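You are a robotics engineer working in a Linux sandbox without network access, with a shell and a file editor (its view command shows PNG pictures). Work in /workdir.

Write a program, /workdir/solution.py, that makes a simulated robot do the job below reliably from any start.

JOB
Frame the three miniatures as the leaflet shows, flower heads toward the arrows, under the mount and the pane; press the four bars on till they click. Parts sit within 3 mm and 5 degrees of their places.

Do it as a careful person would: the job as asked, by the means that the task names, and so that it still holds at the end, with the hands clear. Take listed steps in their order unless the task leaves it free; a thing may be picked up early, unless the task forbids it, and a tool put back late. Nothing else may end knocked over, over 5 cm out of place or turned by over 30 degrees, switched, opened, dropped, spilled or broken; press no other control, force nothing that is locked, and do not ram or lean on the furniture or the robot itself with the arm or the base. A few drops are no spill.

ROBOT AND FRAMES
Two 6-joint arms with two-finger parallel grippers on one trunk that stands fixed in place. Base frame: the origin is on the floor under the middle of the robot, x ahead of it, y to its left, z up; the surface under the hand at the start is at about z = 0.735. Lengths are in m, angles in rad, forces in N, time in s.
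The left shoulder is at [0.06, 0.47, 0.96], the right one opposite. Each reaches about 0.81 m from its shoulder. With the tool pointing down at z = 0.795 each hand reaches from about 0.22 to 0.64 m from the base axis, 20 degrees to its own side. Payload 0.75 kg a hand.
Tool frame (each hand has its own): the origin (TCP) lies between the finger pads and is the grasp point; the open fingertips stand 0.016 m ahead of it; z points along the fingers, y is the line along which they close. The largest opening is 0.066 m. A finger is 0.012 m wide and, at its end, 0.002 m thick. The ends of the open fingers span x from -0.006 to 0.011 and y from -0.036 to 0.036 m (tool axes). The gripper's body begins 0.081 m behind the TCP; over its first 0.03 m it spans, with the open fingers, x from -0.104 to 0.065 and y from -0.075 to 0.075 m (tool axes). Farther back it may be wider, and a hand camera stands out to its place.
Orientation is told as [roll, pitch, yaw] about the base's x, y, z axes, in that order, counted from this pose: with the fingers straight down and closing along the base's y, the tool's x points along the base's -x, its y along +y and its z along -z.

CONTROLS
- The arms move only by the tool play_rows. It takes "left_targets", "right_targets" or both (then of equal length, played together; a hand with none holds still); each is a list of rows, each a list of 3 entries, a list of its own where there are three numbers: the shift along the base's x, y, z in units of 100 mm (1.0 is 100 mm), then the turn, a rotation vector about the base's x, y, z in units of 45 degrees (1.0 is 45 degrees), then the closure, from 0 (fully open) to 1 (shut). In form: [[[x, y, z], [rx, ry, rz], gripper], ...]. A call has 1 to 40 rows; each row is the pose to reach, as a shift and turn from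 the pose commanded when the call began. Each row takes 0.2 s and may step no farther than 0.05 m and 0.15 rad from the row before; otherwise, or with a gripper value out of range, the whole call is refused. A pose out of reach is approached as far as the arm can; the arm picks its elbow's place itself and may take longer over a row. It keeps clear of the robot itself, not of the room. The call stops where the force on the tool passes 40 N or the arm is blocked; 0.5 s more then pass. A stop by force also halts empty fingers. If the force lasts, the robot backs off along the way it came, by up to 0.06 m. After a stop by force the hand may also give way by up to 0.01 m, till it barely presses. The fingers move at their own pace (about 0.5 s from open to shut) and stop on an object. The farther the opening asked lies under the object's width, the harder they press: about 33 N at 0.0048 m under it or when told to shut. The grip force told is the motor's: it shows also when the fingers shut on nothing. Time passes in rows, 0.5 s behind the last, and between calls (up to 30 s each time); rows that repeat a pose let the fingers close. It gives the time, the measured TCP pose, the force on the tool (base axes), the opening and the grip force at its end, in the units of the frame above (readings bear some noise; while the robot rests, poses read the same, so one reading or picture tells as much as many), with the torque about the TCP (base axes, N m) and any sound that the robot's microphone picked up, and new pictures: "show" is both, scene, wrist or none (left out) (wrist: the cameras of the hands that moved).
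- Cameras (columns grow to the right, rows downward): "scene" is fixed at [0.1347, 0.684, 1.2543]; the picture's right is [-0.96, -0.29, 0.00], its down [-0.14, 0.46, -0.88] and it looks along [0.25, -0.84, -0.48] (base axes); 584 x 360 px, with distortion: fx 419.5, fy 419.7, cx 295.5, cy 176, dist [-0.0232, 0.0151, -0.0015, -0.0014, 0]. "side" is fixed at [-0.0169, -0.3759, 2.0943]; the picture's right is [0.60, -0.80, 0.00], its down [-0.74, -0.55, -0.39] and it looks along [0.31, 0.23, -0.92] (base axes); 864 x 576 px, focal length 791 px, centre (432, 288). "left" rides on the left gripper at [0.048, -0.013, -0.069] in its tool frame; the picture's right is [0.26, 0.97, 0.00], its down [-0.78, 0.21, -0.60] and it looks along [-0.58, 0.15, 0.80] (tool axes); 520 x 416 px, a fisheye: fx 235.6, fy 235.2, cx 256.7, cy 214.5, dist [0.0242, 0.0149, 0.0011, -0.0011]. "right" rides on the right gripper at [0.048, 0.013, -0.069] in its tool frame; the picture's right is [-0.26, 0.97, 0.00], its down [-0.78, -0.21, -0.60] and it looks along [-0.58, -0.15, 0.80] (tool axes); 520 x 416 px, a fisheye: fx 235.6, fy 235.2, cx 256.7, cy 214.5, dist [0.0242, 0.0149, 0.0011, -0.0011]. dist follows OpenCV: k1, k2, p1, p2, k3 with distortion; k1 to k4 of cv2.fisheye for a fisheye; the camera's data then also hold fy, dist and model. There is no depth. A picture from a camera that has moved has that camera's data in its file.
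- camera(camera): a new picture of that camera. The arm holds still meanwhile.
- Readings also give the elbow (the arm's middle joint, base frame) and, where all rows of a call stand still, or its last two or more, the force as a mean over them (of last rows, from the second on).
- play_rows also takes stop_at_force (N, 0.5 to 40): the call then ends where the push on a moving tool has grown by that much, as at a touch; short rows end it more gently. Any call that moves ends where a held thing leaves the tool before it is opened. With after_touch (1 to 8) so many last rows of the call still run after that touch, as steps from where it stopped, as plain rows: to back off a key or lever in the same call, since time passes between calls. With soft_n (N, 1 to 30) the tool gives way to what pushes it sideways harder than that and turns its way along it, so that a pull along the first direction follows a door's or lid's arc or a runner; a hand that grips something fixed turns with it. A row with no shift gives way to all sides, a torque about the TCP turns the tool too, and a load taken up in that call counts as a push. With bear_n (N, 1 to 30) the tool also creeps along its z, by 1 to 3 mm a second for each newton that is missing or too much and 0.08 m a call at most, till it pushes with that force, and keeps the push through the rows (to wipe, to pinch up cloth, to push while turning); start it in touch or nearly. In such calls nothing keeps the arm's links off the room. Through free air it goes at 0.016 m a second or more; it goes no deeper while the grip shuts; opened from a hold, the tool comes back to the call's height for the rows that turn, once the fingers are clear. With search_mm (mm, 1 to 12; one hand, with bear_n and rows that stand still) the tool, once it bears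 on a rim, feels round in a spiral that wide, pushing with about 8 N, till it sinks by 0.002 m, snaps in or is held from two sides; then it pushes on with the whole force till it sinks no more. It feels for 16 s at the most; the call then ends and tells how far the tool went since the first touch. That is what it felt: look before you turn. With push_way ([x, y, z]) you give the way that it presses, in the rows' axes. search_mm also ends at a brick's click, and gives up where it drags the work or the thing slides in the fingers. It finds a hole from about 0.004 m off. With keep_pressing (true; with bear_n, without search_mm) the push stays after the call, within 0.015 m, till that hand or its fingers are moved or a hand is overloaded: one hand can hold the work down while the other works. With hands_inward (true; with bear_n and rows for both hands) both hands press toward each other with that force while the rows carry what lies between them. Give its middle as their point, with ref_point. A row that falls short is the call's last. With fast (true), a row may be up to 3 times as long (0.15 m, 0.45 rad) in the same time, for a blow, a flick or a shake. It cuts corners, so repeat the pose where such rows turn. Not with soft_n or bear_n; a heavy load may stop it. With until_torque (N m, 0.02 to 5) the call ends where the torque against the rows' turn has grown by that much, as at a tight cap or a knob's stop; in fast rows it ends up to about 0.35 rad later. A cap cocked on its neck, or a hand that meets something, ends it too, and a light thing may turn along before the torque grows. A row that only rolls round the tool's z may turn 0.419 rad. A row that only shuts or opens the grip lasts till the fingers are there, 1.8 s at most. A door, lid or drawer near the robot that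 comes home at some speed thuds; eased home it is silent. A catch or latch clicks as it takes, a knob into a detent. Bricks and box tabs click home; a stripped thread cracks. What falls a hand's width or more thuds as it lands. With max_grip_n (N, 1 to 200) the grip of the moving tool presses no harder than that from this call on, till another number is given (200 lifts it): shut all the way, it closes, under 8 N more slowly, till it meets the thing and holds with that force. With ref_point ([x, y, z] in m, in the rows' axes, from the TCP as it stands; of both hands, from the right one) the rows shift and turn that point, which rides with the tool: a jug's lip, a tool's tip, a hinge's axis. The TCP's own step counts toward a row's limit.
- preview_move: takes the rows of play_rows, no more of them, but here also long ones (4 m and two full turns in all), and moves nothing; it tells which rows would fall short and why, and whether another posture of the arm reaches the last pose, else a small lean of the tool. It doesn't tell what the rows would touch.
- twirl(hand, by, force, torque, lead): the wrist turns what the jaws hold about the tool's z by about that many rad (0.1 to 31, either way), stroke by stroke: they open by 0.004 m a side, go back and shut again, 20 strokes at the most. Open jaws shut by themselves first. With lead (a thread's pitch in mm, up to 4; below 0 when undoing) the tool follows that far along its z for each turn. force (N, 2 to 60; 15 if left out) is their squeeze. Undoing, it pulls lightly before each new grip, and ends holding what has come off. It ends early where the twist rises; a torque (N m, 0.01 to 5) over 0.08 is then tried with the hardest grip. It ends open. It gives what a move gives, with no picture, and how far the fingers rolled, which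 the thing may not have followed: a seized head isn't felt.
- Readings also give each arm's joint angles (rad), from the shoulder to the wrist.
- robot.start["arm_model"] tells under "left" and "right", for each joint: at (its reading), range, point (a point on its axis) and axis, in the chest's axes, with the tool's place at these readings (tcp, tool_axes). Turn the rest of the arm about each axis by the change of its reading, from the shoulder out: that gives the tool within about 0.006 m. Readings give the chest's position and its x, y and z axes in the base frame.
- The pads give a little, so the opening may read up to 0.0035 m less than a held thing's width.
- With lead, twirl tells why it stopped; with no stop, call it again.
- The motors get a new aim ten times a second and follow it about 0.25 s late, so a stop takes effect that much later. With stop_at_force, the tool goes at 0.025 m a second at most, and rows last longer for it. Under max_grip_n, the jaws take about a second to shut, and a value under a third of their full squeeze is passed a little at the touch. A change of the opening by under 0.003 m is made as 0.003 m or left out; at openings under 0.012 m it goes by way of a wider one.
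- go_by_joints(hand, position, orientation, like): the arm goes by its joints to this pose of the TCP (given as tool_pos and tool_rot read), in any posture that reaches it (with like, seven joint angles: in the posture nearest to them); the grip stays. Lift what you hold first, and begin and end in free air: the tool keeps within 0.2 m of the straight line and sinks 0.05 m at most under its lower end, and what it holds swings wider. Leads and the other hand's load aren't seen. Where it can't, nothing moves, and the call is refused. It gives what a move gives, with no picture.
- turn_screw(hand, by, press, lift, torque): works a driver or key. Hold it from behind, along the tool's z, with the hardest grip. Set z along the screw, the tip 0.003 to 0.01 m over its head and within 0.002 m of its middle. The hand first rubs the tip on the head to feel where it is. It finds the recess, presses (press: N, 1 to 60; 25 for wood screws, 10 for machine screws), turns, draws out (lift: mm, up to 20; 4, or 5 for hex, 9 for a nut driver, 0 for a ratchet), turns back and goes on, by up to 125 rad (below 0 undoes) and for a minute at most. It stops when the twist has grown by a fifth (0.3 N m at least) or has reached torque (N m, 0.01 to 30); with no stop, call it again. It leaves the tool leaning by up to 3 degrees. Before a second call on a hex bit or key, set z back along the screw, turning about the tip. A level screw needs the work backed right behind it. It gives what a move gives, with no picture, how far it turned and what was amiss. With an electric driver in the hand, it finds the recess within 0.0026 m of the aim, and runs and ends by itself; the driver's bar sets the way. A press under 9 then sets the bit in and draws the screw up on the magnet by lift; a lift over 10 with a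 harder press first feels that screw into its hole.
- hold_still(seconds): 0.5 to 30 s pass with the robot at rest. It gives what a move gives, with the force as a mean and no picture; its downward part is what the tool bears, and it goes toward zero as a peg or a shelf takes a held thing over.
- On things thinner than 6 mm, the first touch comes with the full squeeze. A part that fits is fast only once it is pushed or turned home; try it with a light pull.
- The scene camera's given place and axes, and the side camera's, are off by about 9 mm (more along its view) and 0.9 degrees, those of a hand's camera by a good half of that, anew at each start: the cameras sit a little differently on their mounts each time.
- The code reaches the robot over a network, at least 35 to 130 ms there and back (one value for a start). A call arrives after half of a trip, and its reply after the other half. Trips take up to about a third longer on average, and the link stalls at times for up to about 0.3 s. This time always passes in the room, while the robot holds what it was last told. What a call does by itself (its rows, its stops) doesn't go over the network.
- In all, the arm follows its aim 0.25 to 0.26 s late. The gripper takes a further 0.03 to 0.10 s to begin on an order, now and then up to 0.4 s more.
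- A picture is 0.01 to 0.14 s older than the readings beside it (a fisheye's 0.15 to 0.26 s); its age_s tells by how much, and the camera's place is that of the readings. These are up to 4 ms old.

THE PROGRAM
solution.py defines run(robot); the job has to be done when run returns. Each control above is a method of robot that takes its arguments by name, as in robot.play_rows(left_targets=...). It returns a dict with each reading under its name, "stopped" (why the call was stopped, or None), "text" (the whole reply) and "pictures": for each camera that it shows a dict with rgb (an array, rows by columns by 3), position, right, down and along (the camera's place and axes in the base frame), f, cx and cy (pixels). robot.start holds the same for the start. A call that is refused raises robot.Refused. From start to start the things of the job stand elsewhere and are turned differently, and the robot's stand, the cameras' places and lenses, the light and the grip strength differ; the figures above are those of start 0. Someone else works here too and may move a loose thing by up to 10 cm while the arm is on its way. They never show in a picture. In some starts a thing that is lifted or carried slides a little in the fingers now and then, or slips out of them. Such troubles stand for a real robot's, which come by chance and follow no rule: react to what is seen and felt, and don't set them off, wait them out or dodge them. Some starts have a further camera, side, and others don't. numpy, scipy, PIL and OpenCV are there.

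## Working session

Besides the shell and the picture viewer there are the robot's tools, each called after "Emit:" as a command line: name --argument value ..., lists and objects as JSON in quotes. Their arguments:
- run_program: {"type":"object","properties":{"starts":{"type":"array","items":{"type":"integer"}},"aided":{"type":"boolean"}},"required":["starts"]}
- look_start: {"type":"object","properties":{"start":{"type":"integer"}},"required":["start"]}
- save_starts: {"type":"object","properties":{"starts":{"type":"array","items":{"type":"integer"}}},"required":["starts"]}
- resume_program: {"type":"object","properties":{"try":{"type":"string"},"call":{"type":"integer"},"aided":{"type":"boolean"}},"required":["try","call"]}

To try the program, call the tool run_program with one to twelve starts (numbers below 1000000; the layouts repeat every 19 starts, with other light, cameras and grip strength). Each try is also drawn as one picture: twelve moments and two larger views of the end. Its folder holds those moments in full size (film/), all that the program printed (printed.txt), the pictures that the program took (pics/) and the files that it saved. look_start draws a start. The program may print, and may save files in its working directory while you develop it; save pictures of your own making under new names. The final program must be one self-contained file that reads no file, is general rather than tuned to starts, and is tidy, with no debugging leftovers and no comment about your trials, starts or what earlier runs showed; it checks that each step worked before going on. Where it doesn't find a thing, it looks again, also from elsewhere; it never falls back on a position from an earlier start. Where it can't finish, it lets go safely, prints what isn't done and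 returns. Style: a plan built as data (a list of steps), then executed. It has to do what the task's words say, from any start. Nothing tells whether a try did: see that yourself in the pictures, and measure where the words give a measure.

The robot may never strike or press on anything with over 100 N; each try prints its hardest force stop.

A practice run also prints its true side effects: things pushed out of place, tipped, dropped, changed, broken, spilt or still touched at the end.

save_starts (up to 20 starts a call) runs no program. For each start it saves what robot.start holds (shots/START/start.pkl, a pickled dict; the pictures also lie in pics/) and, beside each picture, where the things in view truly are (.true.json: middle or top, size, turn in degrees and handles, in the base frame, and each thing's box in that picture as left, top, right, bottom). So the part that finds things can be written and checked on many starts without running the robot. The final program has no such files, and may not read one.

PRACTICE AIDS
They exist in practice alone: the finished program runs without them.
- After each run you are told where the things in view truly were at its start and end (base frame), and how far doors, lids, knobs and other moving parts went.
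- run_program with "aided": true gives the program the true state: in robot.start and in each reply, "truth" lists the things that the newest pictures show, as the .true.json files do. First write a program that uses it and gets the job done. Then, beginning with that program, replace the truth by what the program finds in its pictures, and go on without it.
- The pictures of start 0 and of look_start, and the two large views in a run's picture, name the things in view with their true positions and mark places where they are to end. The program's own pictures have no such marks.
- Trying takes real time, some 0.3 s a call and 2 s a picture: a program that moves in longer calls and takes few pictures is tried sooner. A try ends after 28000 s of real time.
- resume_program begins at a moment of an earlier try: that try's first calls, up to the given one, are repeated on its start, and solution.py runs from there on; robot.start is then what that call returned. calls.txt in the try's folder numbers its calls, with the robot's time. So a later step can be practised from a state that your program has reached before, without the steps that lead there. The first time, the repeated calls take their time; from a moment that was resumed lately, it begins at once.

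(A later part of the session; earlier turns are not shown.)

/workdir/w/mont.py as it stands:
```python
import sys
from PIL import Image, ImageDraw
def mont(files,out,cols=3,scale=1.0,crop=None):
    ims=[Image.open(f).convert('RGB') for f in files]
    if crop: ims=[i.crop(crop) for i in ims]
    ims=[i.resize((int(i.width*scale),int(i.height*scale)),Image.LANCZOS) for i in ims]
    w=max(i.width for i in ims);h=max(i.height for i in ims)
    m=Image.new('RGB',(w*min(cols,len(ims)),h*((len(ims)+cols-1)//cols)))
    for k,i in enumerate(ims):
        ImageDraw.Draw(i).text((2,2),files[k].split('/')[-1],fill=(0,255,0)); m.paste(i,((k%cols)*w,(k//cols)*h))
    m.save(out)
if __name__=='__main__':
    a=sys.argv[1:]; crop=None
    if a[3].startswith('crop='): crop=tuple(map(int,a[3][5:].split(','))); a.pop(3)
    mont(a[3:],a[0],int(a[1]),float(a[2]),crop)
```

```bash
cd /workdir; grep -nE "^(==|#|[a-zA-Z])|TRACE|TRUTH|found|>>" runs/041_start305/log.txt | cut -c1-220 | tail -70
```

```text
290:   TRUTH purple agapanthus miniature [386. -34. 752.] -78.0 0
291:   TRUTH yellow daisy miniature [398. -92. 752.] -78.0 0
292:   TRUTH green window mount [385. -34. 756.] -78.0 0
293:   TRUTH clear pane [453.  31. 736.] -79.0 0
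299:   TRACE share 0.17 in frame [-66.   44.2  28.2] yaw 7.5 tilt 16.0  true [-49.4  80.    0. ] yaw -1.0 tilt 0
300:== pick pane left grip [-7.2  0.  13. ] lean 25 roll 0 on table from [442.8  35.8 763.8] to [442.8  35.8 763.8]
311:lay the pane in: the pane was not caught by the jaws
317:   TRACE share 0.16 in frame [-65.4  44.   28.8] yaw 6.6 tilt 16.4  true [-49.4  80.    0. ] yaw -1.0 tilt 0
318:== touch frame [ 30. -40.  25.] right lean 15
322:== touch frame [-30.  40.  25.] right lean 15
326:== touch frame [ 0.  0. 24.] right lean 15
332:feel that the pane lies flat: the pane is not in the frame
338:   TRACE share 0.17 in frame [-108.7   78.6    4.2] yaw 0.5 tilt 2.5  true [-49.4  80.    0. ] yaw -1.0 tilt 0
339:== pick pane left grip [-54.6   0.   14.7] lean -5 roll 0 on table from [441.3  84.8 739.3] to [441.3  84.8 739.3]
342:lay the pane in: the pane is not where it was
348:   TRACE share 0.25 in frame [-78.2  79.2   3.1] yaw -0.2 tilt 2.1  true [-49.4  80.    0. ] yaw -1.0 tilt 0
349:== pick pane left grip [-53.    0.   15.3] lean -10 roll 0 on table from [448.   55.  738.5] to [448.   55.  738.5]
360:lay the pane in: the pane was not caught by the jaws
361:   TRUTH triple picture frame [374. -46. 751.] -72.0 0
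362:   TRUTH pink cosmos miniature [356.  12. 752.] -72.0 0
363:   TRUTH purple agapanthus miniature [375. -45. 752.] -72.0 0
364:   TRUTH yellow daisy miniature [ 393. -102.  752.] -72.0 0
365:   TRUTH green window mount [375. -45. 756.] -72.0 0
366:   TRUTH clear pane [461.  30. 736.] -75.0 0
367:   TRUTH long frame bar [ 503. -155.  746.] 78.0 2
373:   TRACE share 0.34 in frame [-52.9  83.2   9.6] yaw 1.1 tilt 2.5  true [-45.4 106.2   0. ] yaw -3.0 tilt 0
374:== rake pane [456.9  31.5 745.1]
394:free what cannot be taken up: the pane was drawn aside
400:   TRACE share 0.22 in frame [-56.4  74.4  18.3] yaw 1.2 tilt 16.6  true [-47.2  97.4   0. ] yaw -3.0 tilt 0
401:== pick pane left grip [-8.3  0.  12.5] lean 30 roll 0 on table from [446.8  33.6 753.8] to [446.8  33.6 753.8]
406:lay the pane in: the pane lies otherwise than it seemed from afar
407:== pick pane left grip [55.8  0.  13. ] lean 25 roll 0 on table from [449.2  37.9 738. ] to [449.2  37.9 738. ]
412:lay the pane in: the pane is not where it was
418:   TRACE share 0.22 in frame [-58.6  74.1  18.4] yaw 1.2 tilt 16.6  true [-47.2  97.4   0. ] yaw -3.0 tilt 0
419:== pick pane left grip [-8.3  0.  12.5] lean 30 roll 0 on table from [446.   35.8 753.9] to [446.   35.8 753.9]
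422:lay the pane in: the pane lies otherwise than it seemed from afar
423:== rake pane [450.8  33.  739.9]
443:free what cannot be taken up: the pane was drawn aside
444:   TRUTH clear pane [438.  28. 736.] -75.0 0
450:   TRACE share 0.17 in frame [-58.   62.2  22.1] yaw 2.4 tilt 21.8  true [-50.6  83.7   0. ] yaw -3.0 tilt 0
451:== pick pane left grip [-1.9  0.  16. ] lean -20 roll 0 on table from [434.2  32.8 757.6] to [434.2  32.8 757.6]
462:lay the pane in: the pane was not caught by the jaws
468:   TRACE share 0.14 in frame [-32.1  63.9  22. ] yaw 0.8 tilt 25.2  true [-50.6  83.7   0. ] yaw -3.0 tilt 0
501:find the parts: not found: pane
507:   TRACE share 0.17 in frame [-59.   61.9  22.1] yaw 2.3 tilt 21.9  true [-50.6  83.7   0. ] yaw -3.0 tilt 0
508:== pick pane left grip [-7.2  0.  13. ] lean 25 roll 0 on table from [433.4  33.6 757.7] to [433.4  33.6 757.7]
513:lay the pane in: the pane lies otherwise than it seemed from afar
514:== pick pane left grip [55.8  0.  13. ] lean 25 roll 0 on table from [436.3  30.1 741.8] to [436.3  30.1 741.8]
525:lay the pane in: the pane was not caught by the jaws
531:   TRACE share 0.18 in frame [-57.9  64.7  21.9] yaw 4.1 tilt 21.9  true [-48.1  88.2   0. ] yaw -1.0 tilt 0
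532:== rake pane [435.5  33.6 757.4]
552:free what cannot be taken up: the pane was drawn aside
553:   TRUTH triple picture frame [367. -47. 751.] -69.0 0
554:   TRUTH pink cosmos miniature [346.  10. 752.] -69.0 0
555:   TRUTH purple agapanthus miniature [367. -46. 752.] -69.0 0
556:   TRUTH green window mount [367. -46. 756.] -69.0 0
562:   TRACE share 0.14 in frame [-60.5  57.1  24.1] yaw 6.5 tilt 25.2  true [-45.1  89.1   0. ] yaw -3.0 tilt 0
595:find the parts: not found: pane
601:   TRACE share 0.17 in frame [-61.6  56.9  24.1] yaw 5.3 tilt 25.1  true [-45.1  89.1   0. ] yaw -3.0 tilt 0
602:== pick pane left grip [-7.8  0.  13.8] lean 15 roll 0 on table from [427.1  35.4 759.7] to [427.1  35.4 759.7]
605:lay the pane in: the pane is not where it was
611:   TRACE share 0.16 in frame [-59.1  56.8  24.1] yaw 5.3 tilt 25.1  true [-45.1  89.1   0. ] yaw -3.0 tilt 0
612:== pick pane left grip [-7.8  0.  13.8] lean 15 roll 0 on table from [427.5  32.9 759.7] to [427.5  32.9 759.7]
617:lay the pane in: the pane lies otherwise than it seemed from afar
618:== pick pane left grip [48.7  0.  12.5] lean 30 roll 0 on table from [432.1  28.7 746.6] to [432.1  28.7 746.6]
629:lay the pane in: the pane was not caught by the jaws
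635:   TRACE share 0.15 in frame [-56.2  58.1  24.5] yaw 4.7 tilt 25.2  true [-45.1  89.1   0. ] yaw -3.0 tilt 0
668:find the parts: not found: pane
669:Not done: find the parts; lay the pane in; feel that the pane lies flat
670:robot time 2218 real 2907 cpu 724 looks 339
```

```bash
cd /workdir; grep -nE "^(==|#|[a-zA-Z])|TRACE|TRUTH|found|>>" runs/041_start306/log.txt | cut -c1-220 | tail -20; tail -80 runs/041_start306/log.txt | cut -c1-160 | head -30
```

```text
142:   TRUTH pink cosmos miniature [410. -62. 752.] -86.0 0
144:== pick purple miniature left grip [ 3.8  0.  17.2] lean 0 roll 0 on table from [308.7 239.9 745.9] to [308.7 239.9 745.9]
159:== lay purple miniature left grip [ 4.3  0.  16.8] lean 0 roll -0 on one board from [309.1 241.2 776.2] to [312.4  80.  745.7]
169:   TRUTH purple agapanthus miniature [306.  82. 749.] -89.0 0
171:== pick purple miniature right grip [ 6.   0.  16.6] lean 20 roll 0 on table from [311.9  81.6 745.8] to [311.9  81.6 745.8]
186:== lay purple miniature right grip [ 6.3 -0.  16.7] lean 20 roll 0 on frame from [312.   81.5 775.1] to [ 420.4 -122.7  749.2]
200:   TRUTH purple agapanthus miniature [ 414. -122.  752.] -86.0 0
202:== pick yellow miniature right grip [ 5.3  0.  15.7] lean 30 roll 0 on table from [310.7 160.  745.7] to [310.7 160.  745.7]
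217:== lay yellow miniature right grip [ 5.2  0.1 15.9] lean 31 roll -0 on frame from [310.8 160.8 775.8] to [ 424.9 -182.9  749.2]
233:   TRUTH yellow daisy miniature [ 418. -182.  752.] -86.0 0
235:== pick mount left grip [-67.2   0.   12. ] lean 25 roll 0 on table from [396.2 161.3 749.5] to [396.2 161.3 749.5]
250:== lay mount left grip [-66.2  -0.1  12.6] lean 25 roll -0 on frame from [395.6 159.6 781.2] to [ 420.7 -123.5  755.3]
251:#### DROP mount row 7 of 14 132 mm before the end
252:lay the mount in: the mount slipped out of the left hand
253:   TRUTH green window mount [425.  42. 759.] -87.0 7
286:find the parts: not found: mount
319:find the parts: not found: mount
352:find the parts: not found: mount
353:Not done: find the parts; lay the mount in; lay the pane in; feel that the pane lies flat
354:robot time 1358 real 2182 cpu 604 looks 214
 L140 t=712 c442 n0 
 L141 t=717 c444 n0 
 L142 t=731 c449 n0 frame:163/0.86
 L143 t=738 c451 n0 frame:43/0.98
 L144 t=745 c455 n0 
 L145 t=752 c459 n0 frame:51/0.93
 L146 t=761 c463 n0 frame:160/0.82
 L147 t=775 c466 n0 frame:75/0.81(1.3mm,0.2d)
 L148 t=783 c468 n0 frame:45/0.73(1.6mm,0.2d)
 L149 t=791 c470 n0 
 L150 t=798 c472 n0 
find the parts: not found: mount
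 L151 t=812 c477 n0 frame:151/0.79
 L152 t=820 c481 n0 frame:219/0.83
 L153 t=829 c485 n0 frame:103/0.79
 L154 t=838 c491 n0 frame:103/0.83(1.3mm,0.2d)
 L155 t=844 c493 n0 frame:142/0.81
 L156 t=851 c495 n0 frame:74/0.83
 L157 t=859 c497 n0 
 L158 t=866 c501 n0 frame:56/0.66(1.1mm,0.1d)
 L159 t=874 c503 n0 frame:104/0.84
 L160 t=888 c506 n0 frame:75/0.96(1.3mm,0.2d)
 L161 t=894 c508 n0 frame!:28/0.64
 L162 t=902 c510 n0 
 L163 t=909 c512 n0 
 L164 t=924 c517 n0 frame:145/0.81
 L165 t=932 c521 n0 frame:118/0.72
 L166 t=938 c523 n0 frame!:121/0.60
 L167 t=945 c525 n0 
 L168 t=952 c527 n0 frame:48/0.88(2.5mm,0.3d)
```

```bash
cd /workdir; sed -n 250,262p runs/041_start306/log.txt | cut -c1-200; grep -nE "^(==|#|[a-zA-Z])|TRACE|TRUTH|found|>>" runs/041_start305/log.txt | cut -c1-220 | awk -F: '$1>225 && $1<300'; cat w/rp.py w/g6.py w/dev.py
```

```text
== lay mount left grip [-66.2  -0.1  12.6] lean 25 roll -0 on frame from [395.6 159.6 781.2] to [ 420.7 -123.5  755.3]
#### DROP mount row 7 of 14 132 mm before the end
lay the mount in: the mount slipped out of the left hand
   TRUTH green window mount [425.  42. 759.] -87.0 7
 L119 t=530 c369 n0 frame:147/0.78
 L120 t=537 c373 n0 frame:217/0.83
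 L121 t=547 c379 n0 frame:107/0.79
 L122 t=554 c383 n0 frame:96/0.76(1.2mm,0.2d)
 L123 t=561 c385 n0 frame:137/0.79
 L124 t=570 c391 n0 frame:73/0.82
 L125 t=578 c393 n0 
 L126 t=583 c395 n0 frame:58/0.66(2.1mm,0.2d)
 L127 t=592 c399 n0 frame:107/0.87
236:== lay pane left grip [-5.6  0.  13.6] lean 20 roll 0 on frame from [493.4 169.5 776.6] to [406.5 -33.2 757.2]
237:#### DROP pane row 7 of 11 35 mm before the end
238:lay the pane in: the pane slipped out of the left hand
239:   TRUTH clear pane [455.  31. 755.] -82.0 33
245:   TRACE share 0.24 in frame [-58.5  49.4  25.4] yaw 0.3 tilt 27.0  true [-56.3  56.1  19. ] yaw 3.0 tilt 33
246:== pick pane left grip [-10.2   0.   13. ] lean 25 roll 0 on table from [450.9  29.2 761. ] to [450.9  29.2 761. ]
251:   >> c339 left hand out of reach, approached as far as the arm can: row 2 (row 2: joint 2 at its end (1 is at the shoulder); short by 0.004 m and 0.017 rad)
252:lay the pane in: the left hand stopped: it could not reach its goal
253:lay the pane in: the pane cannot be got at where it seemed to lie
259:   TRACE share 0.36 in frame [-57.9  52.2  24.6] yaw -0.6 tilt 30.4  true [-56.3  56.1  19. ] yaw 3.0 tilt 33
260:lay the pane in: the pane cannot be got at where it seemed to lie
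266:   TRACE share 0.35 in frame [-56.8  52.7  24.7] yaw -0.4 tilt 30.3  true [-56.3  56.1  19. ] yaw 3.0 tilt 33
267:== rake pane [452.6  28.3 760.3]
287:free what cannot be taken up: the pane was drawn aside
288:   TRUTH triple picture frame [385. -34. 751.] -78.0 0
289:   TRUTH pink cosmos miniature [372.  24. 752.] -78.0 0
290:   TRUTH purple agapanthus miniature [386. -34. 752.] -78.0 0
291:   TRUTH yellow daisy miniature [398. -92. 752.] -78.0 0
292:   TRUTH green window mount [385. -34. 756.] -78.0 0
293:   TRUTH clear pane [453.  31. 736.] -79.0 0
299:   TRACE share 0.17 in frame [-66.   44.2  28.2] yaw 7.5 tilt 16.0  true [-49.4  80.    0. ] yaw -1.0 tilt 0
exec(open('/workdir/w/dev.py').read())
from PIL import Image
class End(Exception): pass
class Replay:
    """Plays back the pictures of a run; moves land where the next picture of that hand was taken."""
    class Refused(Exception): pass
    def __init__(s,run,S):
        s.start=pickle.load(open(f'/workdir/shots/{S}/start.pkl','rb'))
        s.files=[f for f in sorted(glob.glob(f'/workdir/runs/{run}_start{S}/pics/*.png')) if '/000_' not in f]
        calls=[l.split()[-1] for l in open(f'/workdir/runs/{run}_start{S}/calls.txt')]; s.held=[calls[k-1]=='hold_still' for k,c in enumerate(calls) if c=='camera']; assert len(s.held)==len(s.files)
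        s.k=0; s.rep={k:v for k,v in s.start.items() if k!='pictures'}; s.rep.update(stopped=None,text='')
        s.nom={h:inv(toolpose(s.start,h))@campose(s.start['pictures'][h]) for h in('left','right')}
        s.ch={h:Chain(s.start,h) for h in s.nom}
        for h in s.nom:
            s.start['pictures'][h]['rgb']=np.array(Image.open(f'/workdir/runs/{run}_start{S}/pics/000_{h}.png').convert('RGB'))
    def set(s,h,tool):
        q=s.ch[h].inverse(tool,s.ch[h].posture(tool)); a=np.zeros(7); a[JOINTS]=q
        s.rep=dict(s.rep); s.rep[h+'_tool_pos']=list(tool[:3,3]); s.rep[h+'_tool_rot']=list(Rotation.from_matrix(tool[:3,:3]@POINTING_DOWN).as_euler('xyz')); s.rep[h+'_joint angles']=list(a)
    def pic(s,f):
        d=json.load(open(f[:-3]+'json')); d['rgb']=np.array(Image.open(f).convert('RGB')); return d
def attach(W,R,verbose=True):
    def go(hand,path,free=True):
        R.set(hand.side,hand.chain.forward(path[-1])[0]); R.rep[hand.side+'_grip_width']=FULL_OPENING*(1-hand.arm.closure)-1e-4; hand.arm.take(R.rep); hand.arm.aim=hand.arm.read
    W.go=go
    def picture(hand):
        if R.k>=len(R.files): raise End
        f=R.files[R.k]; R.k+=1; d=R.pic(f)
        while R.k<len(R.files) and R.held[R.k]:
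            f=R.files[R.k]; R.k+=1; d=R.pic(f)
        tool=campose(d)@inv(R.nom[hand.side]); off=gap(hand.arm.read,tool)
        if verbose: print('pic',f.split('/')[-1],hand.side,'off %.0fmm %.0fdeg'%(norm(off[:3])*1e3,norm(off[3:])/DEG))
        assert hand.side in f.split('/')[-1]
        R.set(hand.side,tool); hand.arm.take(R.rep); R.last=f
        return hand.view_of(d)
    Hand.picture=picture
def show(W):
    for t in W.scene.things: print('   ',t.name,t.now()[:3,3]*1e3,'yaw %.0f tilt %.1f'%(yaw_of(t.now())/DEG,np.arccos(t.now()[2,2])/DEG))
exec(open('/workdir/w/rp.py').read())
R=Replay('039',257); W=Framer(R); attach(W,R,False); K=W.kit
W.find([K.frame]); W.find([K.leaflet]); W.read_leaflet(); W.find_parts(); show(W)
def jump(n,op=.066):
    R.k=[i for i,f in enumerate(R.files) if f'/{n}_' in f][0]; h=W.hands['right' in R.files[R.k].split('/')[-1]]; R.rep[h.side+'_grip_width']=op; return h,W.look(h)[0]
def inlay(p): W.scene.put(p,p.seats[0],spread(1,1),K.frame); W.build_in(p)
pink,purple,yellow=K.miniatures; inlay(pink)
purple.lost_at=flat(.394,.394,.8); W.scene.forget(purple)
h,v=jump(179); f=W.search(h,v,purple,purple.lost_at[:2,3]); print(f and (f.name,f.now()[:3,3]*1e3,np.arccos(f.now()[2,2])/DEG))
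inlay(purple); inlay(yellow); W.scene.put(K.mount,K.mount.seats[0],spread(1,1),K.frame); K.mount.seated=True; W.scene.forget(K.pane)
K.frame.lost_at=K.frame.now(); W.scene.forget(K.frame)
_rec=Thing.recognised
def rec(s,view,fit,sides): o=_rec(s,view,fit,sides); print('   rec',fit.found,'%.2f'%fit.share,sides,[view.ends(s.shape,fit.pose,a)[1] for a in(X_AXIS,Y_AXIS)]); return o
Thing.recognised=rec
for n,spot in((460,(.36,.064)),(474,(.3,-.03)),(491,(.3,-.22)),(494,(.3,.1)),(507,(.3,-.03)),(527,(.3,-.03))):
    h,v=jump(n); f=W.search(h,v,K.frame,np.array(spot)); print(n,f and (f.now()[:3,3]*1e3,yaw_of(f.now())/DEG)); W.scene.forget(K.frame)
import sys,pickle,glob,time,json; sys.path.insert(0,'/workdir/w')
for f in sorted(glob.glob('/workdir/src/[a-y]_*.py')): exec(compile(open(f).read(),f,'exec'))
np.set_printoptions(suppress=True,precision=2,linewidth=200)
from kin import rmat,Kin,J6
def campose(d): return pose(d['position'],squared_up(np.array([d['right'],d['down'],d['along']]).T))
def draw(v,items,s=2,gamma=.7):
    im=cv2.resize((255*(v.rgb[...,::-1].clip(0,255)/255)**gamma).astype(np.uint8),None,fx=s,fy=s,interpolation=cv2.INTER_CUBIC)
    m=cv2.resize(v.clear.astype(np.uint8),None,fx=s,fy=s,interpolation=cv2.INTER_NEAREST)
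    cv2.drawContours(im,cv2.findContours(m,cv2.RETR_LIST,cv2.CHAIN_APPROX_NONE)[0],-1,(255,120,0),1)
    for it in items:
        sh,at=it[:2]; hid=it[2] if len(it)>2 else ()
        idx,px,n,c,w=v.edges(sh,at,hid)
        if not len(idx): continue
        o,st=v.steps(px,n,c,2,1.0); ok=((np.abs(o)<.7)&(st>0)).any(1)
        for p,k in zip(px,ok): cv2.circle(im,tuple(np.rint(((p+.5)*s-.5)*16).astype(int)),16 if s>1.5 else 8,(0,255,0) if k else (0,0,255),-1,cv2.LINE_AA,4)
    return im
def sheet(ims,out,cols=3):
    ims=list(ims)
    while len(ims)%cols and len(ims)>cols: ims.append(ims[0]*0)
    cv2.imwrite(out,np.vstack([np.hstack(ims[k:k+cols]) for k in range(0,len(ims),cols)]))
def toolpose(r,h): return pose(r[h+'_tool_pos'],rmat(r[h+'_tool_rot']))
def lenses(st):
    o={}
    for h in('left','right'):
        o[h]=Lens(st['pictures'][h],toolpose(st,h)); assert o[h].calibrate(st['pictures'][h]['rgb'],st[h+'_grip_width'])
    return o
```

```bash
cd /workdir; python3 w/mont.py w/a.png 3 0.55 runs/041_start306/L119.jpg runs/041_start306/L120.jpg runs/041_start306/L121.jpg runs/041_start306/L122.jpg runs/041_start306/L123.jpg runs/041_start306/L127.jpg; cat src/c_track.py
```

```text
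# ---------------------------------------------------------------- fitting shapes to a hand camera's picture

@dataclass
class Fit:
    """A shape's pose in the camera, what the picture tells about it, and how much of it was found.

    `share` is the part of the edges in sight that was found, `crosswise` that of those across its length.
    """
    pose: np.ndarray
    information: np.ndarray
    found: int
    share: float
    crosswise: float
    error: float

    @property
    def merit(self):
        return self.found * self.share * (1.5 - self.error)

    def offset(self, other):
        """About how many pixels the edges of the shape at another pose lie from the fitted ones."""
        step = six_of(inv(other) @ self.pose)
        return np.sqrt(step @ self.information @ step / max(self.found, 1))


def camera_pose(picture):
    return pose(picture["position"], squared_up(np.array([picture["right"], picture["down"], picture["along"]]).T))


class Lens:
    """A hand's fisheye camera: its projection and its place in the tool's frame."""

    def __init__(self, picture, tool):
        self.focal = np.array([picture["f"], picture.get("fy", picture["f"])])
        self.centre = np.array([picture["cx"], picture["cy"]])
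        self.bend = np.r_[np.asarray(picture["dist"])[3::-1], 1.0]
        self.nominal = self.mount = inv(tool) @ camera_pose(picture)
        height, width = picture["rgb"].shape[:2]
        grid = np.stack(np.meshgrid(np.arange(width), np.arange(height)), -1)
        radius = norm(grid - self.centre, axis=2)
        lit = cv2.blur(picture["rgb"].max(2), (5, 5)) > 20
        self.circle = radius < np.percentile(radius[lit], 99.9) - 5
        self.circle[:2] = self.circle[-2:] = self.circle[:, :2] = self.circle[:, -2:] = False
        self.all_rays = self.rays(grid).astype(np.float32)
        self.masks = {}

    def project(self, points):
        off_axis = np.hypot(points[..., 0], points[..., 1])
        angle = np.arctan2(off_axis, points[..., 2])
        scale = angle * np.polyval(self.bend, angle ** 2) / np.maximum(off_axis, 1e-12)
        return points[..., :2] * scale[..., None] * self.focal + self.centre

    def rays(self, pixels):
        bent = (np.asarray(pixels, float) - self.centre) / self.focal
        angle = length = norm(bent, axis=-1, keepdims=True)
        for _ in range(6):
            angle = length / np.polyval(self.bend, angle ** 2)
        return np.concatenate([unit(bent) * np.sin(angle), np.cos(angle)], -1)

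    def calibrate(self, rgb, opening):
        """Finds where the camera truly sits from the fingers' outlines. Tells whether they were found."""
        tool = inv(self.nominal)
        fit = View(self, rgb).fit(fingers_shape(opening), tool, spread([4, 4, 9], 0.4, self.nominal), least=6)
        if fit.share > 0.7:
            self.mount, self.masks = inv(fit.pose), {}
        return fit.share > 0.7

    def covered(self, corners, margin):
        """The pixels behind the convex hull of some points, given in the camera's frame."""
        planes = ConvexHull(np.vstack([np.zeros(3), unit(corners)])).equations
        planes = planes[np.abs(planes[:, 3]) < 1e-9, :3].astype(np.float32)
        inside = np.full(self.circle.shape, len(planes) > 0)
        for plane in planes:
            inside &= self.all_rays @ plane < margin / self.focal[0]
        return inside

    def beside_fingers(self, opening):
        key = round(opening / (0.4 * MM))
        if key not in self.masks:
            solids = [(solid + Y_AXIS * key * 0.2 * MM) * [1, side, 1] for solid in FINGER_SOLIDS for side in (-1, 1)]
            hidden = [self.covered(carry(inv(self.mount), solid), 3) for solid in solids + [PALM_SOLID]]
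            self.masks[key] = self.circle & ~np.any(hidden, 0)
        return self.masks[key]


class View:
    """One picture of a hand camera. With an opening given, the fingers are masked."""

    def __init__(self, lens, rgb, opening=None):
        self.lens, self.project = lens, lens.project
        self.rgb = rgb.astype(np.float32)
        self.clear = lens.circle if opening is None else lens.beside_fingers(opening)
        self.logs = np.log(cv2.GaussianBlur(self.rgb, (0, 0), 0.8) + 10)
        self.slopes = None

    def shows(self, pixels):
        height, width = self.clear.shape
        at = np.rint(pixels).astype(int)
        return self.clear[at[..., 1].clip(0, height - 1), at[..., 0].clip(0, width - 1)]

    def colours(self, pixels):
        pixels = pixels.astype(np.float32)
        return cv2.remap(self.rgb, pixels, None, cv2.INTER_CUBIC, borderMode=cv2.BORDER_REPLICATE)

    def logs_at(self, pixels):
        return cv2.remap(self.logs, pixels.astype(np.float32), None, cv2.INTER_LINEAR, borderMode=cv2.BORDER_REPLICATE)

    def rates(self, at, points):
        """Pixels of the points of a thing at the pose `at`, and their rates with its small motions."""
        seen = carry(at, points)
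        pixels = self.project(seen)
        by_shift = np.stack([self.project(seen + 1e-5 * axis) - pixels for axis in at[:3, :3].T], -1) / 1e-5
        return pixels, np.concatenate([by_shift, np.cross(points[:, None], by_shift)], -1)

    def edges(self, shape, at, hiders):
        """The samples in sight: indices, pixels, normals onto their faces, colour steps and weights.

        The faint edges of glass count only where the ground behind them is plain.
        """
        eye = inv(at)[:3, 3]
        to_eye = eye - shape.points
        walled = (to_eye * shape.outward).sum(1) > 0
        contrast = np.where(walled[:, None], shape.crease, shape.outline)
        pixels, rates = self.rates(at, shape.points)
        tangent, outward, down = ((rates[..., :3] @ way[..., None])[..., 0]
                                  for way in (shape.along, shape.outward, -shape.face))
        normal = unit(tangent[:, ::-1] * [1, -1])
        normal *= -np.sign((normal * outward).sum(1, keepdims=True))
        wall = np.abs((down * normal).sum(1)) * shape.drop
        keep = contrast.any(1) & self.shows(pixels) & ((unit(to_eye) * shape.face).sum(1) > 0.1)
        keep &= ~(walled & (wall > 0.4) & (wall < 2.0))
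        index = np.flatnonzero(keep)
        index = index[~shape.hides(eye, shape.points[index] + 0.1 * MM * unit(to_eye[index]), -0.02 * MM)]
        for other, other_at in hiders:
            into = inv(other_at) @ at
            spots, margin = shape.points[index], 0.8 * MM
            if shape.glassy:
                spots, margin = spots + 5 * (spots - eye), 3 * MM
            hidden = partial(other.hides, carry(into, eye), carry(into, spots))
            index = index[~hidden(margin) | (other.plain and hidden(-2.5 * MM))]
        weight = np.minimum(1, norm(tangent[index], axis=1) * shape.spacing[index] / 4)
        return index, pixels[index], normal[index], contrast[index], weight

    def steps(self, pixels, normal, contrast, reach, least):
        """Offsets and strengths of the three best colour steps across each sample."""
        across = np.arange(-reach - 2, reach + 2.01, 0.5)
        line = pixels[:, None] + normal[:, None] * across[:, None]
        beside = 1.2 * (normal[:, ::-1] * [1, -1])[:, None]
        colour = sum(self.colours(line + side * beside) for side in (-1, 0, 1)) / 3
        colour = colour ** 2 / (2 * colour.mean(1, keepdims=True) + 10)
        rise = 2 * gaussian_filter1d((colour * unit(contrast)[:, None]).sum(2), 1.2, axis=1, order=1, mode="nearest")
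        before, here, after = rise[:, 3:-5], rise[:, 4:-4], rise[:, 5:-3]
        peak = (here > before) & (here >= after) & (here > least) & self.shows(line[:, 4:-4])
        offset = across[4:-4] + 0.25 * (before - after) / np.minimum(before - 2 * here + after, -1e-6)
        best = np.argsort(-(here * peak), 1)[:, :3]
        return np.take_along_axis(offset, best, 1), np.take_along_axis(here * peak, best, 1)

    def refine(self, shape, at, expected, doubt, hiders=(), reaches=(5, 3, 2), least=3.0):
        """Moves the shape onto the edges near it, weighed against where it was expected."""
        prior = inv(doubt)
        for reach in reaches:
            index, pixels, normal, contrast, weight = self.edges(shape, at, hiders)
            if len(index) < 8:
                return Fit(at, np.zeros((6, 6)), 0, 0.0, 0.0, 9.0)
            offsets, strength = self.steps(pixels, normal, contrast, reach, least)
            trust = np.minimum(strength / (4 * least), 1) * np.sqrt(strength / (strength[:, :1] + 1e-6))
            for scale in reach * np.array([0.6, 0.4, 0.3, 0.25]):
                now, rates = self.rates(at, shape.points[index])
                rows = (normal[:, None] @ rates)[:, 0]
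                misses = offsets - ((now - pixels) * normal).sum(1, keepdims=True)
                votes = trust / (1 + (misses / scale) ** 2) ** 2
                miss = np.take_along_axis(misses, votes.argmax(1)[:, None], 1)[:, 0]
                pull = rows.T * (weight * votes.max(1)) / (0.6 + scale / 2) ** 2
                information = pull @ rows
                step = np.linalg.solve(information + prior, pull @ miss - prior @ six_of(inv(expected) @ at))
                at = at @ motion(step)
        good = (np.abs(miss) < 1) & (votes.max(1) > 0.02)
        error = float(np.sqrt(np.mean(miss[good] ** 2))) if good.any() else 9.0
        found, across = weight[good].sum(), weight * (np.abs(shape.along[index, 0]) < 0.5)
        crosswise = (across[good].sum() + 3) / (across.sum() + 3)
        return Fit(at, information, int(found), found / weight.sum(), crosswise, error)

    def guesses(self, shape, at, doubt, hiders, least, count=5):
        """The poses within the doubt that match the picture's coarse edges best."""
        index, pixels, normal, contrast, _ = self.edges(shape, at, hiders)
        if len(index) < 8:
            return []
        some = np.unique(np.linspace(0, len(index) - 1, 160).astype(int))
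        pixels, normal, contrast = pixels[some], normal[some], contrast[some]
        rates = self.rates(at, shape.points[index[some]])[1]
        root = np.linalg.cholesky(doubt)
        _, sizes, ways = np.linalg.svd((rates @ root).reshape(-1, 6), full_matrices=False)
        sizes /= np.sqrt(len(some))
        if sizes[0] < 1.5:
            return []
        if self.slopes is None:
            soft = cv2.GaussianBlur(self.rgb, (0, 0), 1.5)
            self.slopes = np.concatenate(np.gradient(soft, axis=(1, 0)), 2) * self.clear[..., None]
        trials = int(np.clip(3 * np.prod(np.maximum(1, 1.5 * sizes)), 200, 12000))
        draws = 1.25 * np.random.default_rng(0).standard_normal((trials, 6)) * (sizes > 1.2)
        moves = draws @ ways @ root.T
        spots = np.rint(pixels + np.einsum("nij,mj->mni", rates, moves)).astype(int)
        height, width = self.clear.shape
        wanted = (normal[:, :, None] * unit(contrast)[:, None]).reshape(-1, 6).astype(np.float32)
        slopes = self.slopes[spots[..., 1].clip(0, height - 1), spots[..., 0].clip(0, width - 1)]
        score = np.tanh(np.einsum("mnk,nk->mn", slopes, wanted) / (2.5 * least)).mean(1) - 0.004 * (draws ** 2).sum(1)
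        chosen = []
        for k in np.argsort(-score)[:60]:
            if all(norm((draws[k] - draws[j]) * sizes) > 4 for j in chosen):
                chosen.append(k)
        return [at @ motion(moves[k]) for k in chosen[:count]]

    def fit(self, shape, expected, doubt, hiders=(), least=3.0, start=None):
        """The best fit of a shape that is expected at a pose in the camera, with a covariance."""
        if start is None:
            starts = [expected] + self.guesses(shape, expected, doubt, hiders, least)
            fits = [self.refine(shape, at, expected, doubt, hiders, least=least) for at in starts]
            start = max(fits, key=lambda fit: fit.merit).pose
        return self.refine(shape, start, expected, doubt, hiders, (2, 2), least)

    def likenesses(self, shape, at, hiders):
        """The samples in sight, and how well the picture agrees with each."""
        index, pixels, normal, contrast, _ = self.edges(shape, at, hiders)
        if not len(index):
            return index, np.zeros(0)
        inner, outer = self.logs_at(np.stack([pixels + 2.5 * normal, pixels - 2.5 * normal]))
        return index, shape.likeness(inner - outer, contrast)

    def tinting(self, shape, poses):
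        """For each of some poses of the pane, the share of its outline along which the picture takes on its tint."""
        pixels = [self.project(carry_all(poses, (shape.points + side * 2.5 * MM * shape.outward)[::4]))
                  for side in (-1, 1)]
        off = self.logs_at(pixels[0]) - self.logs_at(pixels[1]) - 0.8 * PANE_TINT
        likeness = np.exp(-(off.mean(-1) / 0.075) ** 2 - (off.std(-1) / 0.026) ** 2)
        return (likeness * self.shows(pixels[0]) * self.shows(pixels[1])).mean(-1)

    def sides(self, shape, at, hiders):
        """How well the picture agrees with the edges that face -u, +u, -v and +v, and with all of them."""
        index, likeness = self.likenesses(shape, at, hiders)
        groups = [likeness[shape.outward[index] @ way > 0.9] for way in (-X_AXIS, X_AXIS, -Y_AXIS, Y_AXIS)]
        return np.array([np.median(group) if len(group) > 3 else 0.0 for group in groups + [likeness]])

    def ends(self, shape, at, axis):
        """Just short of both ends of a shape, and just past them: 1 if its edges show, -1 if not, 0 if out of sight."""
        verdicts = []
        for shift, way in itertools.product((0, 22 * MM), (-axis, axis)):
            index, likeness = self.likenesses(shape, at @ pose(shift * way), ())
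            last = (shape.points[index] @ way + 18 * MM > shape.size @ axis) & (np.abs(shape.along[index] @ way) > 0.5)
            verdicts.append(0 if last.sum() < 3 else 1 if np.median(likeness[last]) > 0.45 else -1)
        return verdicts[:2], verdicts[2:]

    def surface(self, at, *ranges):
        """A lattice of points on a thing, and the logarithms of their colours."""
        points = lattice(*ranges).reshape(-1, 3)
        return points, self.logs_at(self.project(carry(at, points))[None])[0]

    def ink(self, at, half):
        """Points on a white square, and the hues printed there."""
        side = np.linspace(-half, half, 21)
        points, logs = self.surface(at, side, side, [0.0])
        ink = logs - logs[logs.sum(1) >= np.percentile(logs.sum(1), 70)].mean(0)
        return points, ink - ink.mean(1, keepdims=True)

    def scan(self, shape, camera, rest, yaws, low, high, count=6):
        """The poses that match best, of a shape that lies in some place and turn on a part of the table."""
        step = np.clip(shape.size[:2].max() / 10, 2.5 * MM, 4 * MM)
        cells = np.ceil((high - low) / step / 8).astype(int)
        coarse, fine = (np.stack(np.meshgrid(*(start + (np.arange(n * split) + 0.5) * step * 8 / split
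                                               for start, n in zip(low, cells)), [0.0]), -1)[:, :, 0]
                        for split in (1, 8))
        logs = np.where(self.clear[..., None], self.logs, np.nan)
        into, to_eye = inv(camera), (camera[:3, 3] - fine).astype(np.float32)

        def chart(point):
            pixels = cv2.resize(self.project(carry(into, coarse + point)).astype(np.float32), tuple(cells * 8))
            return cv2.remap(logs, pixels, None, cv2.INTER_NEAREST, borderMode=cv2.BORDER_REPLICATE)

        some = np.unique(np.linspace(0, len(shape.points) - 1, 40).astype(int))
        scores = np.zeros((len(yaws), *fine.shape[:2]), np.float32)
        for score, yaw in zip(scores, yaws):
            at = flat(0, 0, 0, yaw) @ rest
            for k, point, outward in zip(some, carry(at, shape.points[some]), shape.outward[some] @ at[:3, :3].T):
                rise = chart(point - 0.8 * step * outward) - chart(point + 0.8 * step * outward)
                likeness = shape.likeness(rise, shape.outline[k])
                if (shape.crease[k] != shape.outline[k]).any():
                    walled = to_eye @ outward.astype(np.float32) > point @ outward
                    likeness = np.where(walled, shape.likeness(rise, shape.crease[k]), likeness)
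                score += cv2.patchNaNs(likeness.astype(np.float32), 0)
        best, poses = scores.max(0), []
        for _ in range(count):
            cell = np.unravel_index(best.argmax(), best.shape)
            poses.append(flat(*fine[cell], yaws[scores[:, cell[0], cell[1]].argmax()]) @ rest)
            best[norm(fine - fine[cell], axis=2) < 5 * step] = -np.inf
        return poses
```

View /workdir/w/a.png

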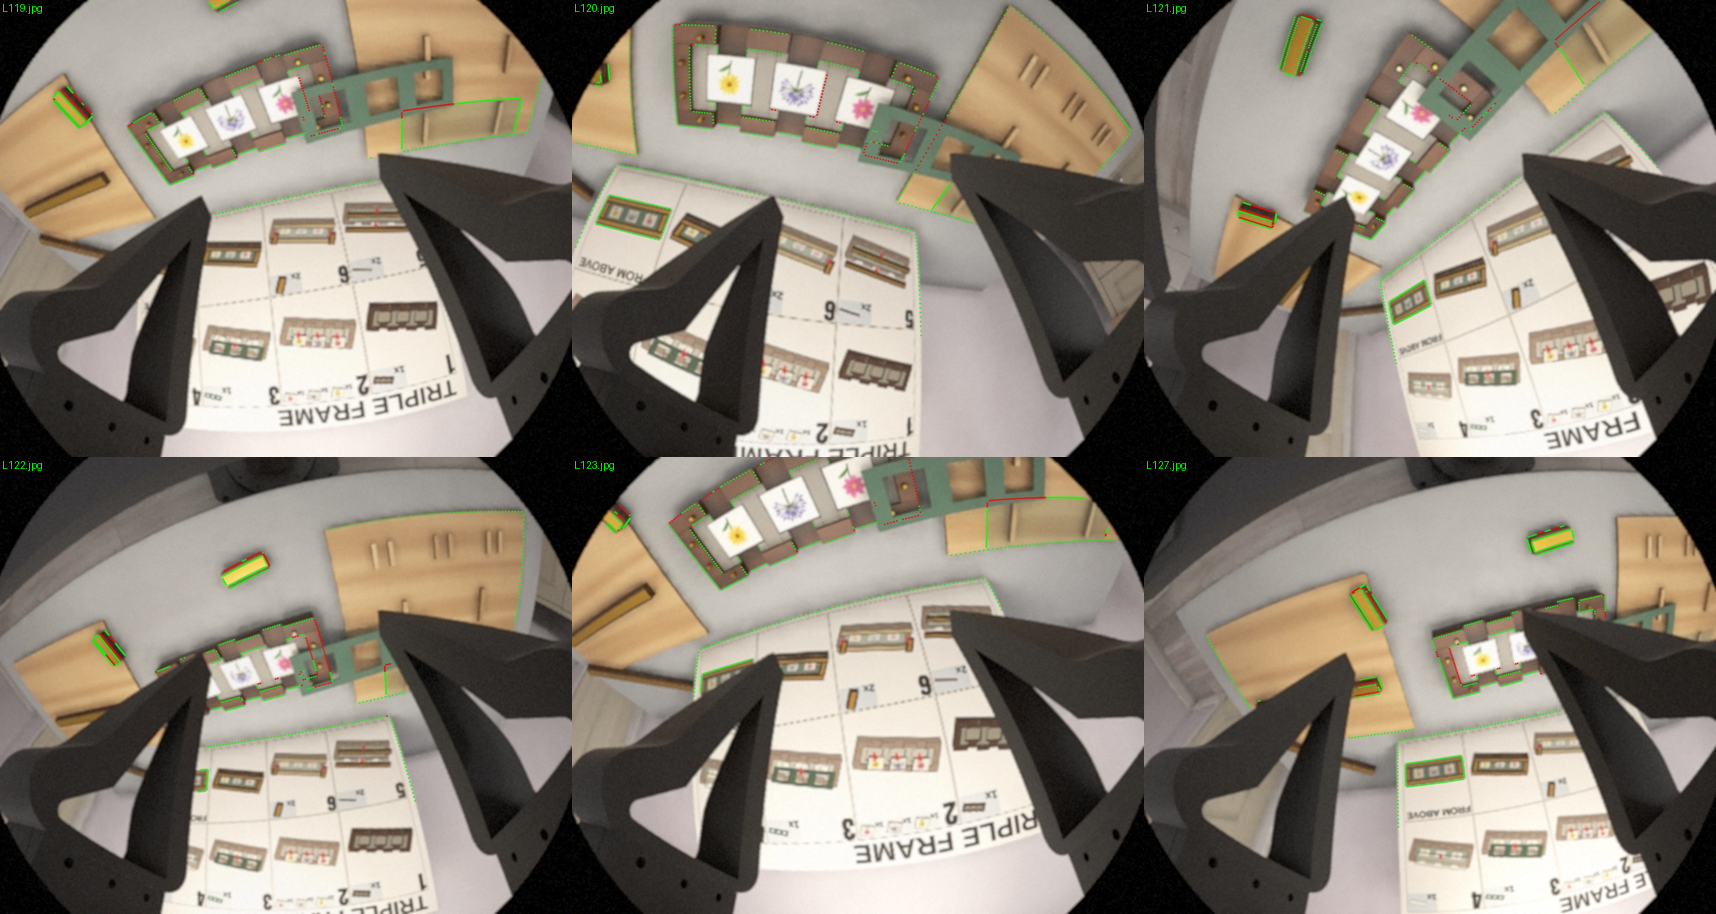

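Emit:
save_starts --starts '[305,306]'

```text
shots/305: start.pkl, pics/000_scene.true.json, pics/000_right.true.json, pics/000_left.true.json, pics/000_side.true.json
shots/306: start.pkl, pics/000_scene.true.json, pics/000_right.true.json, pics/000_left.true.json, pics/000_side.true.json
```

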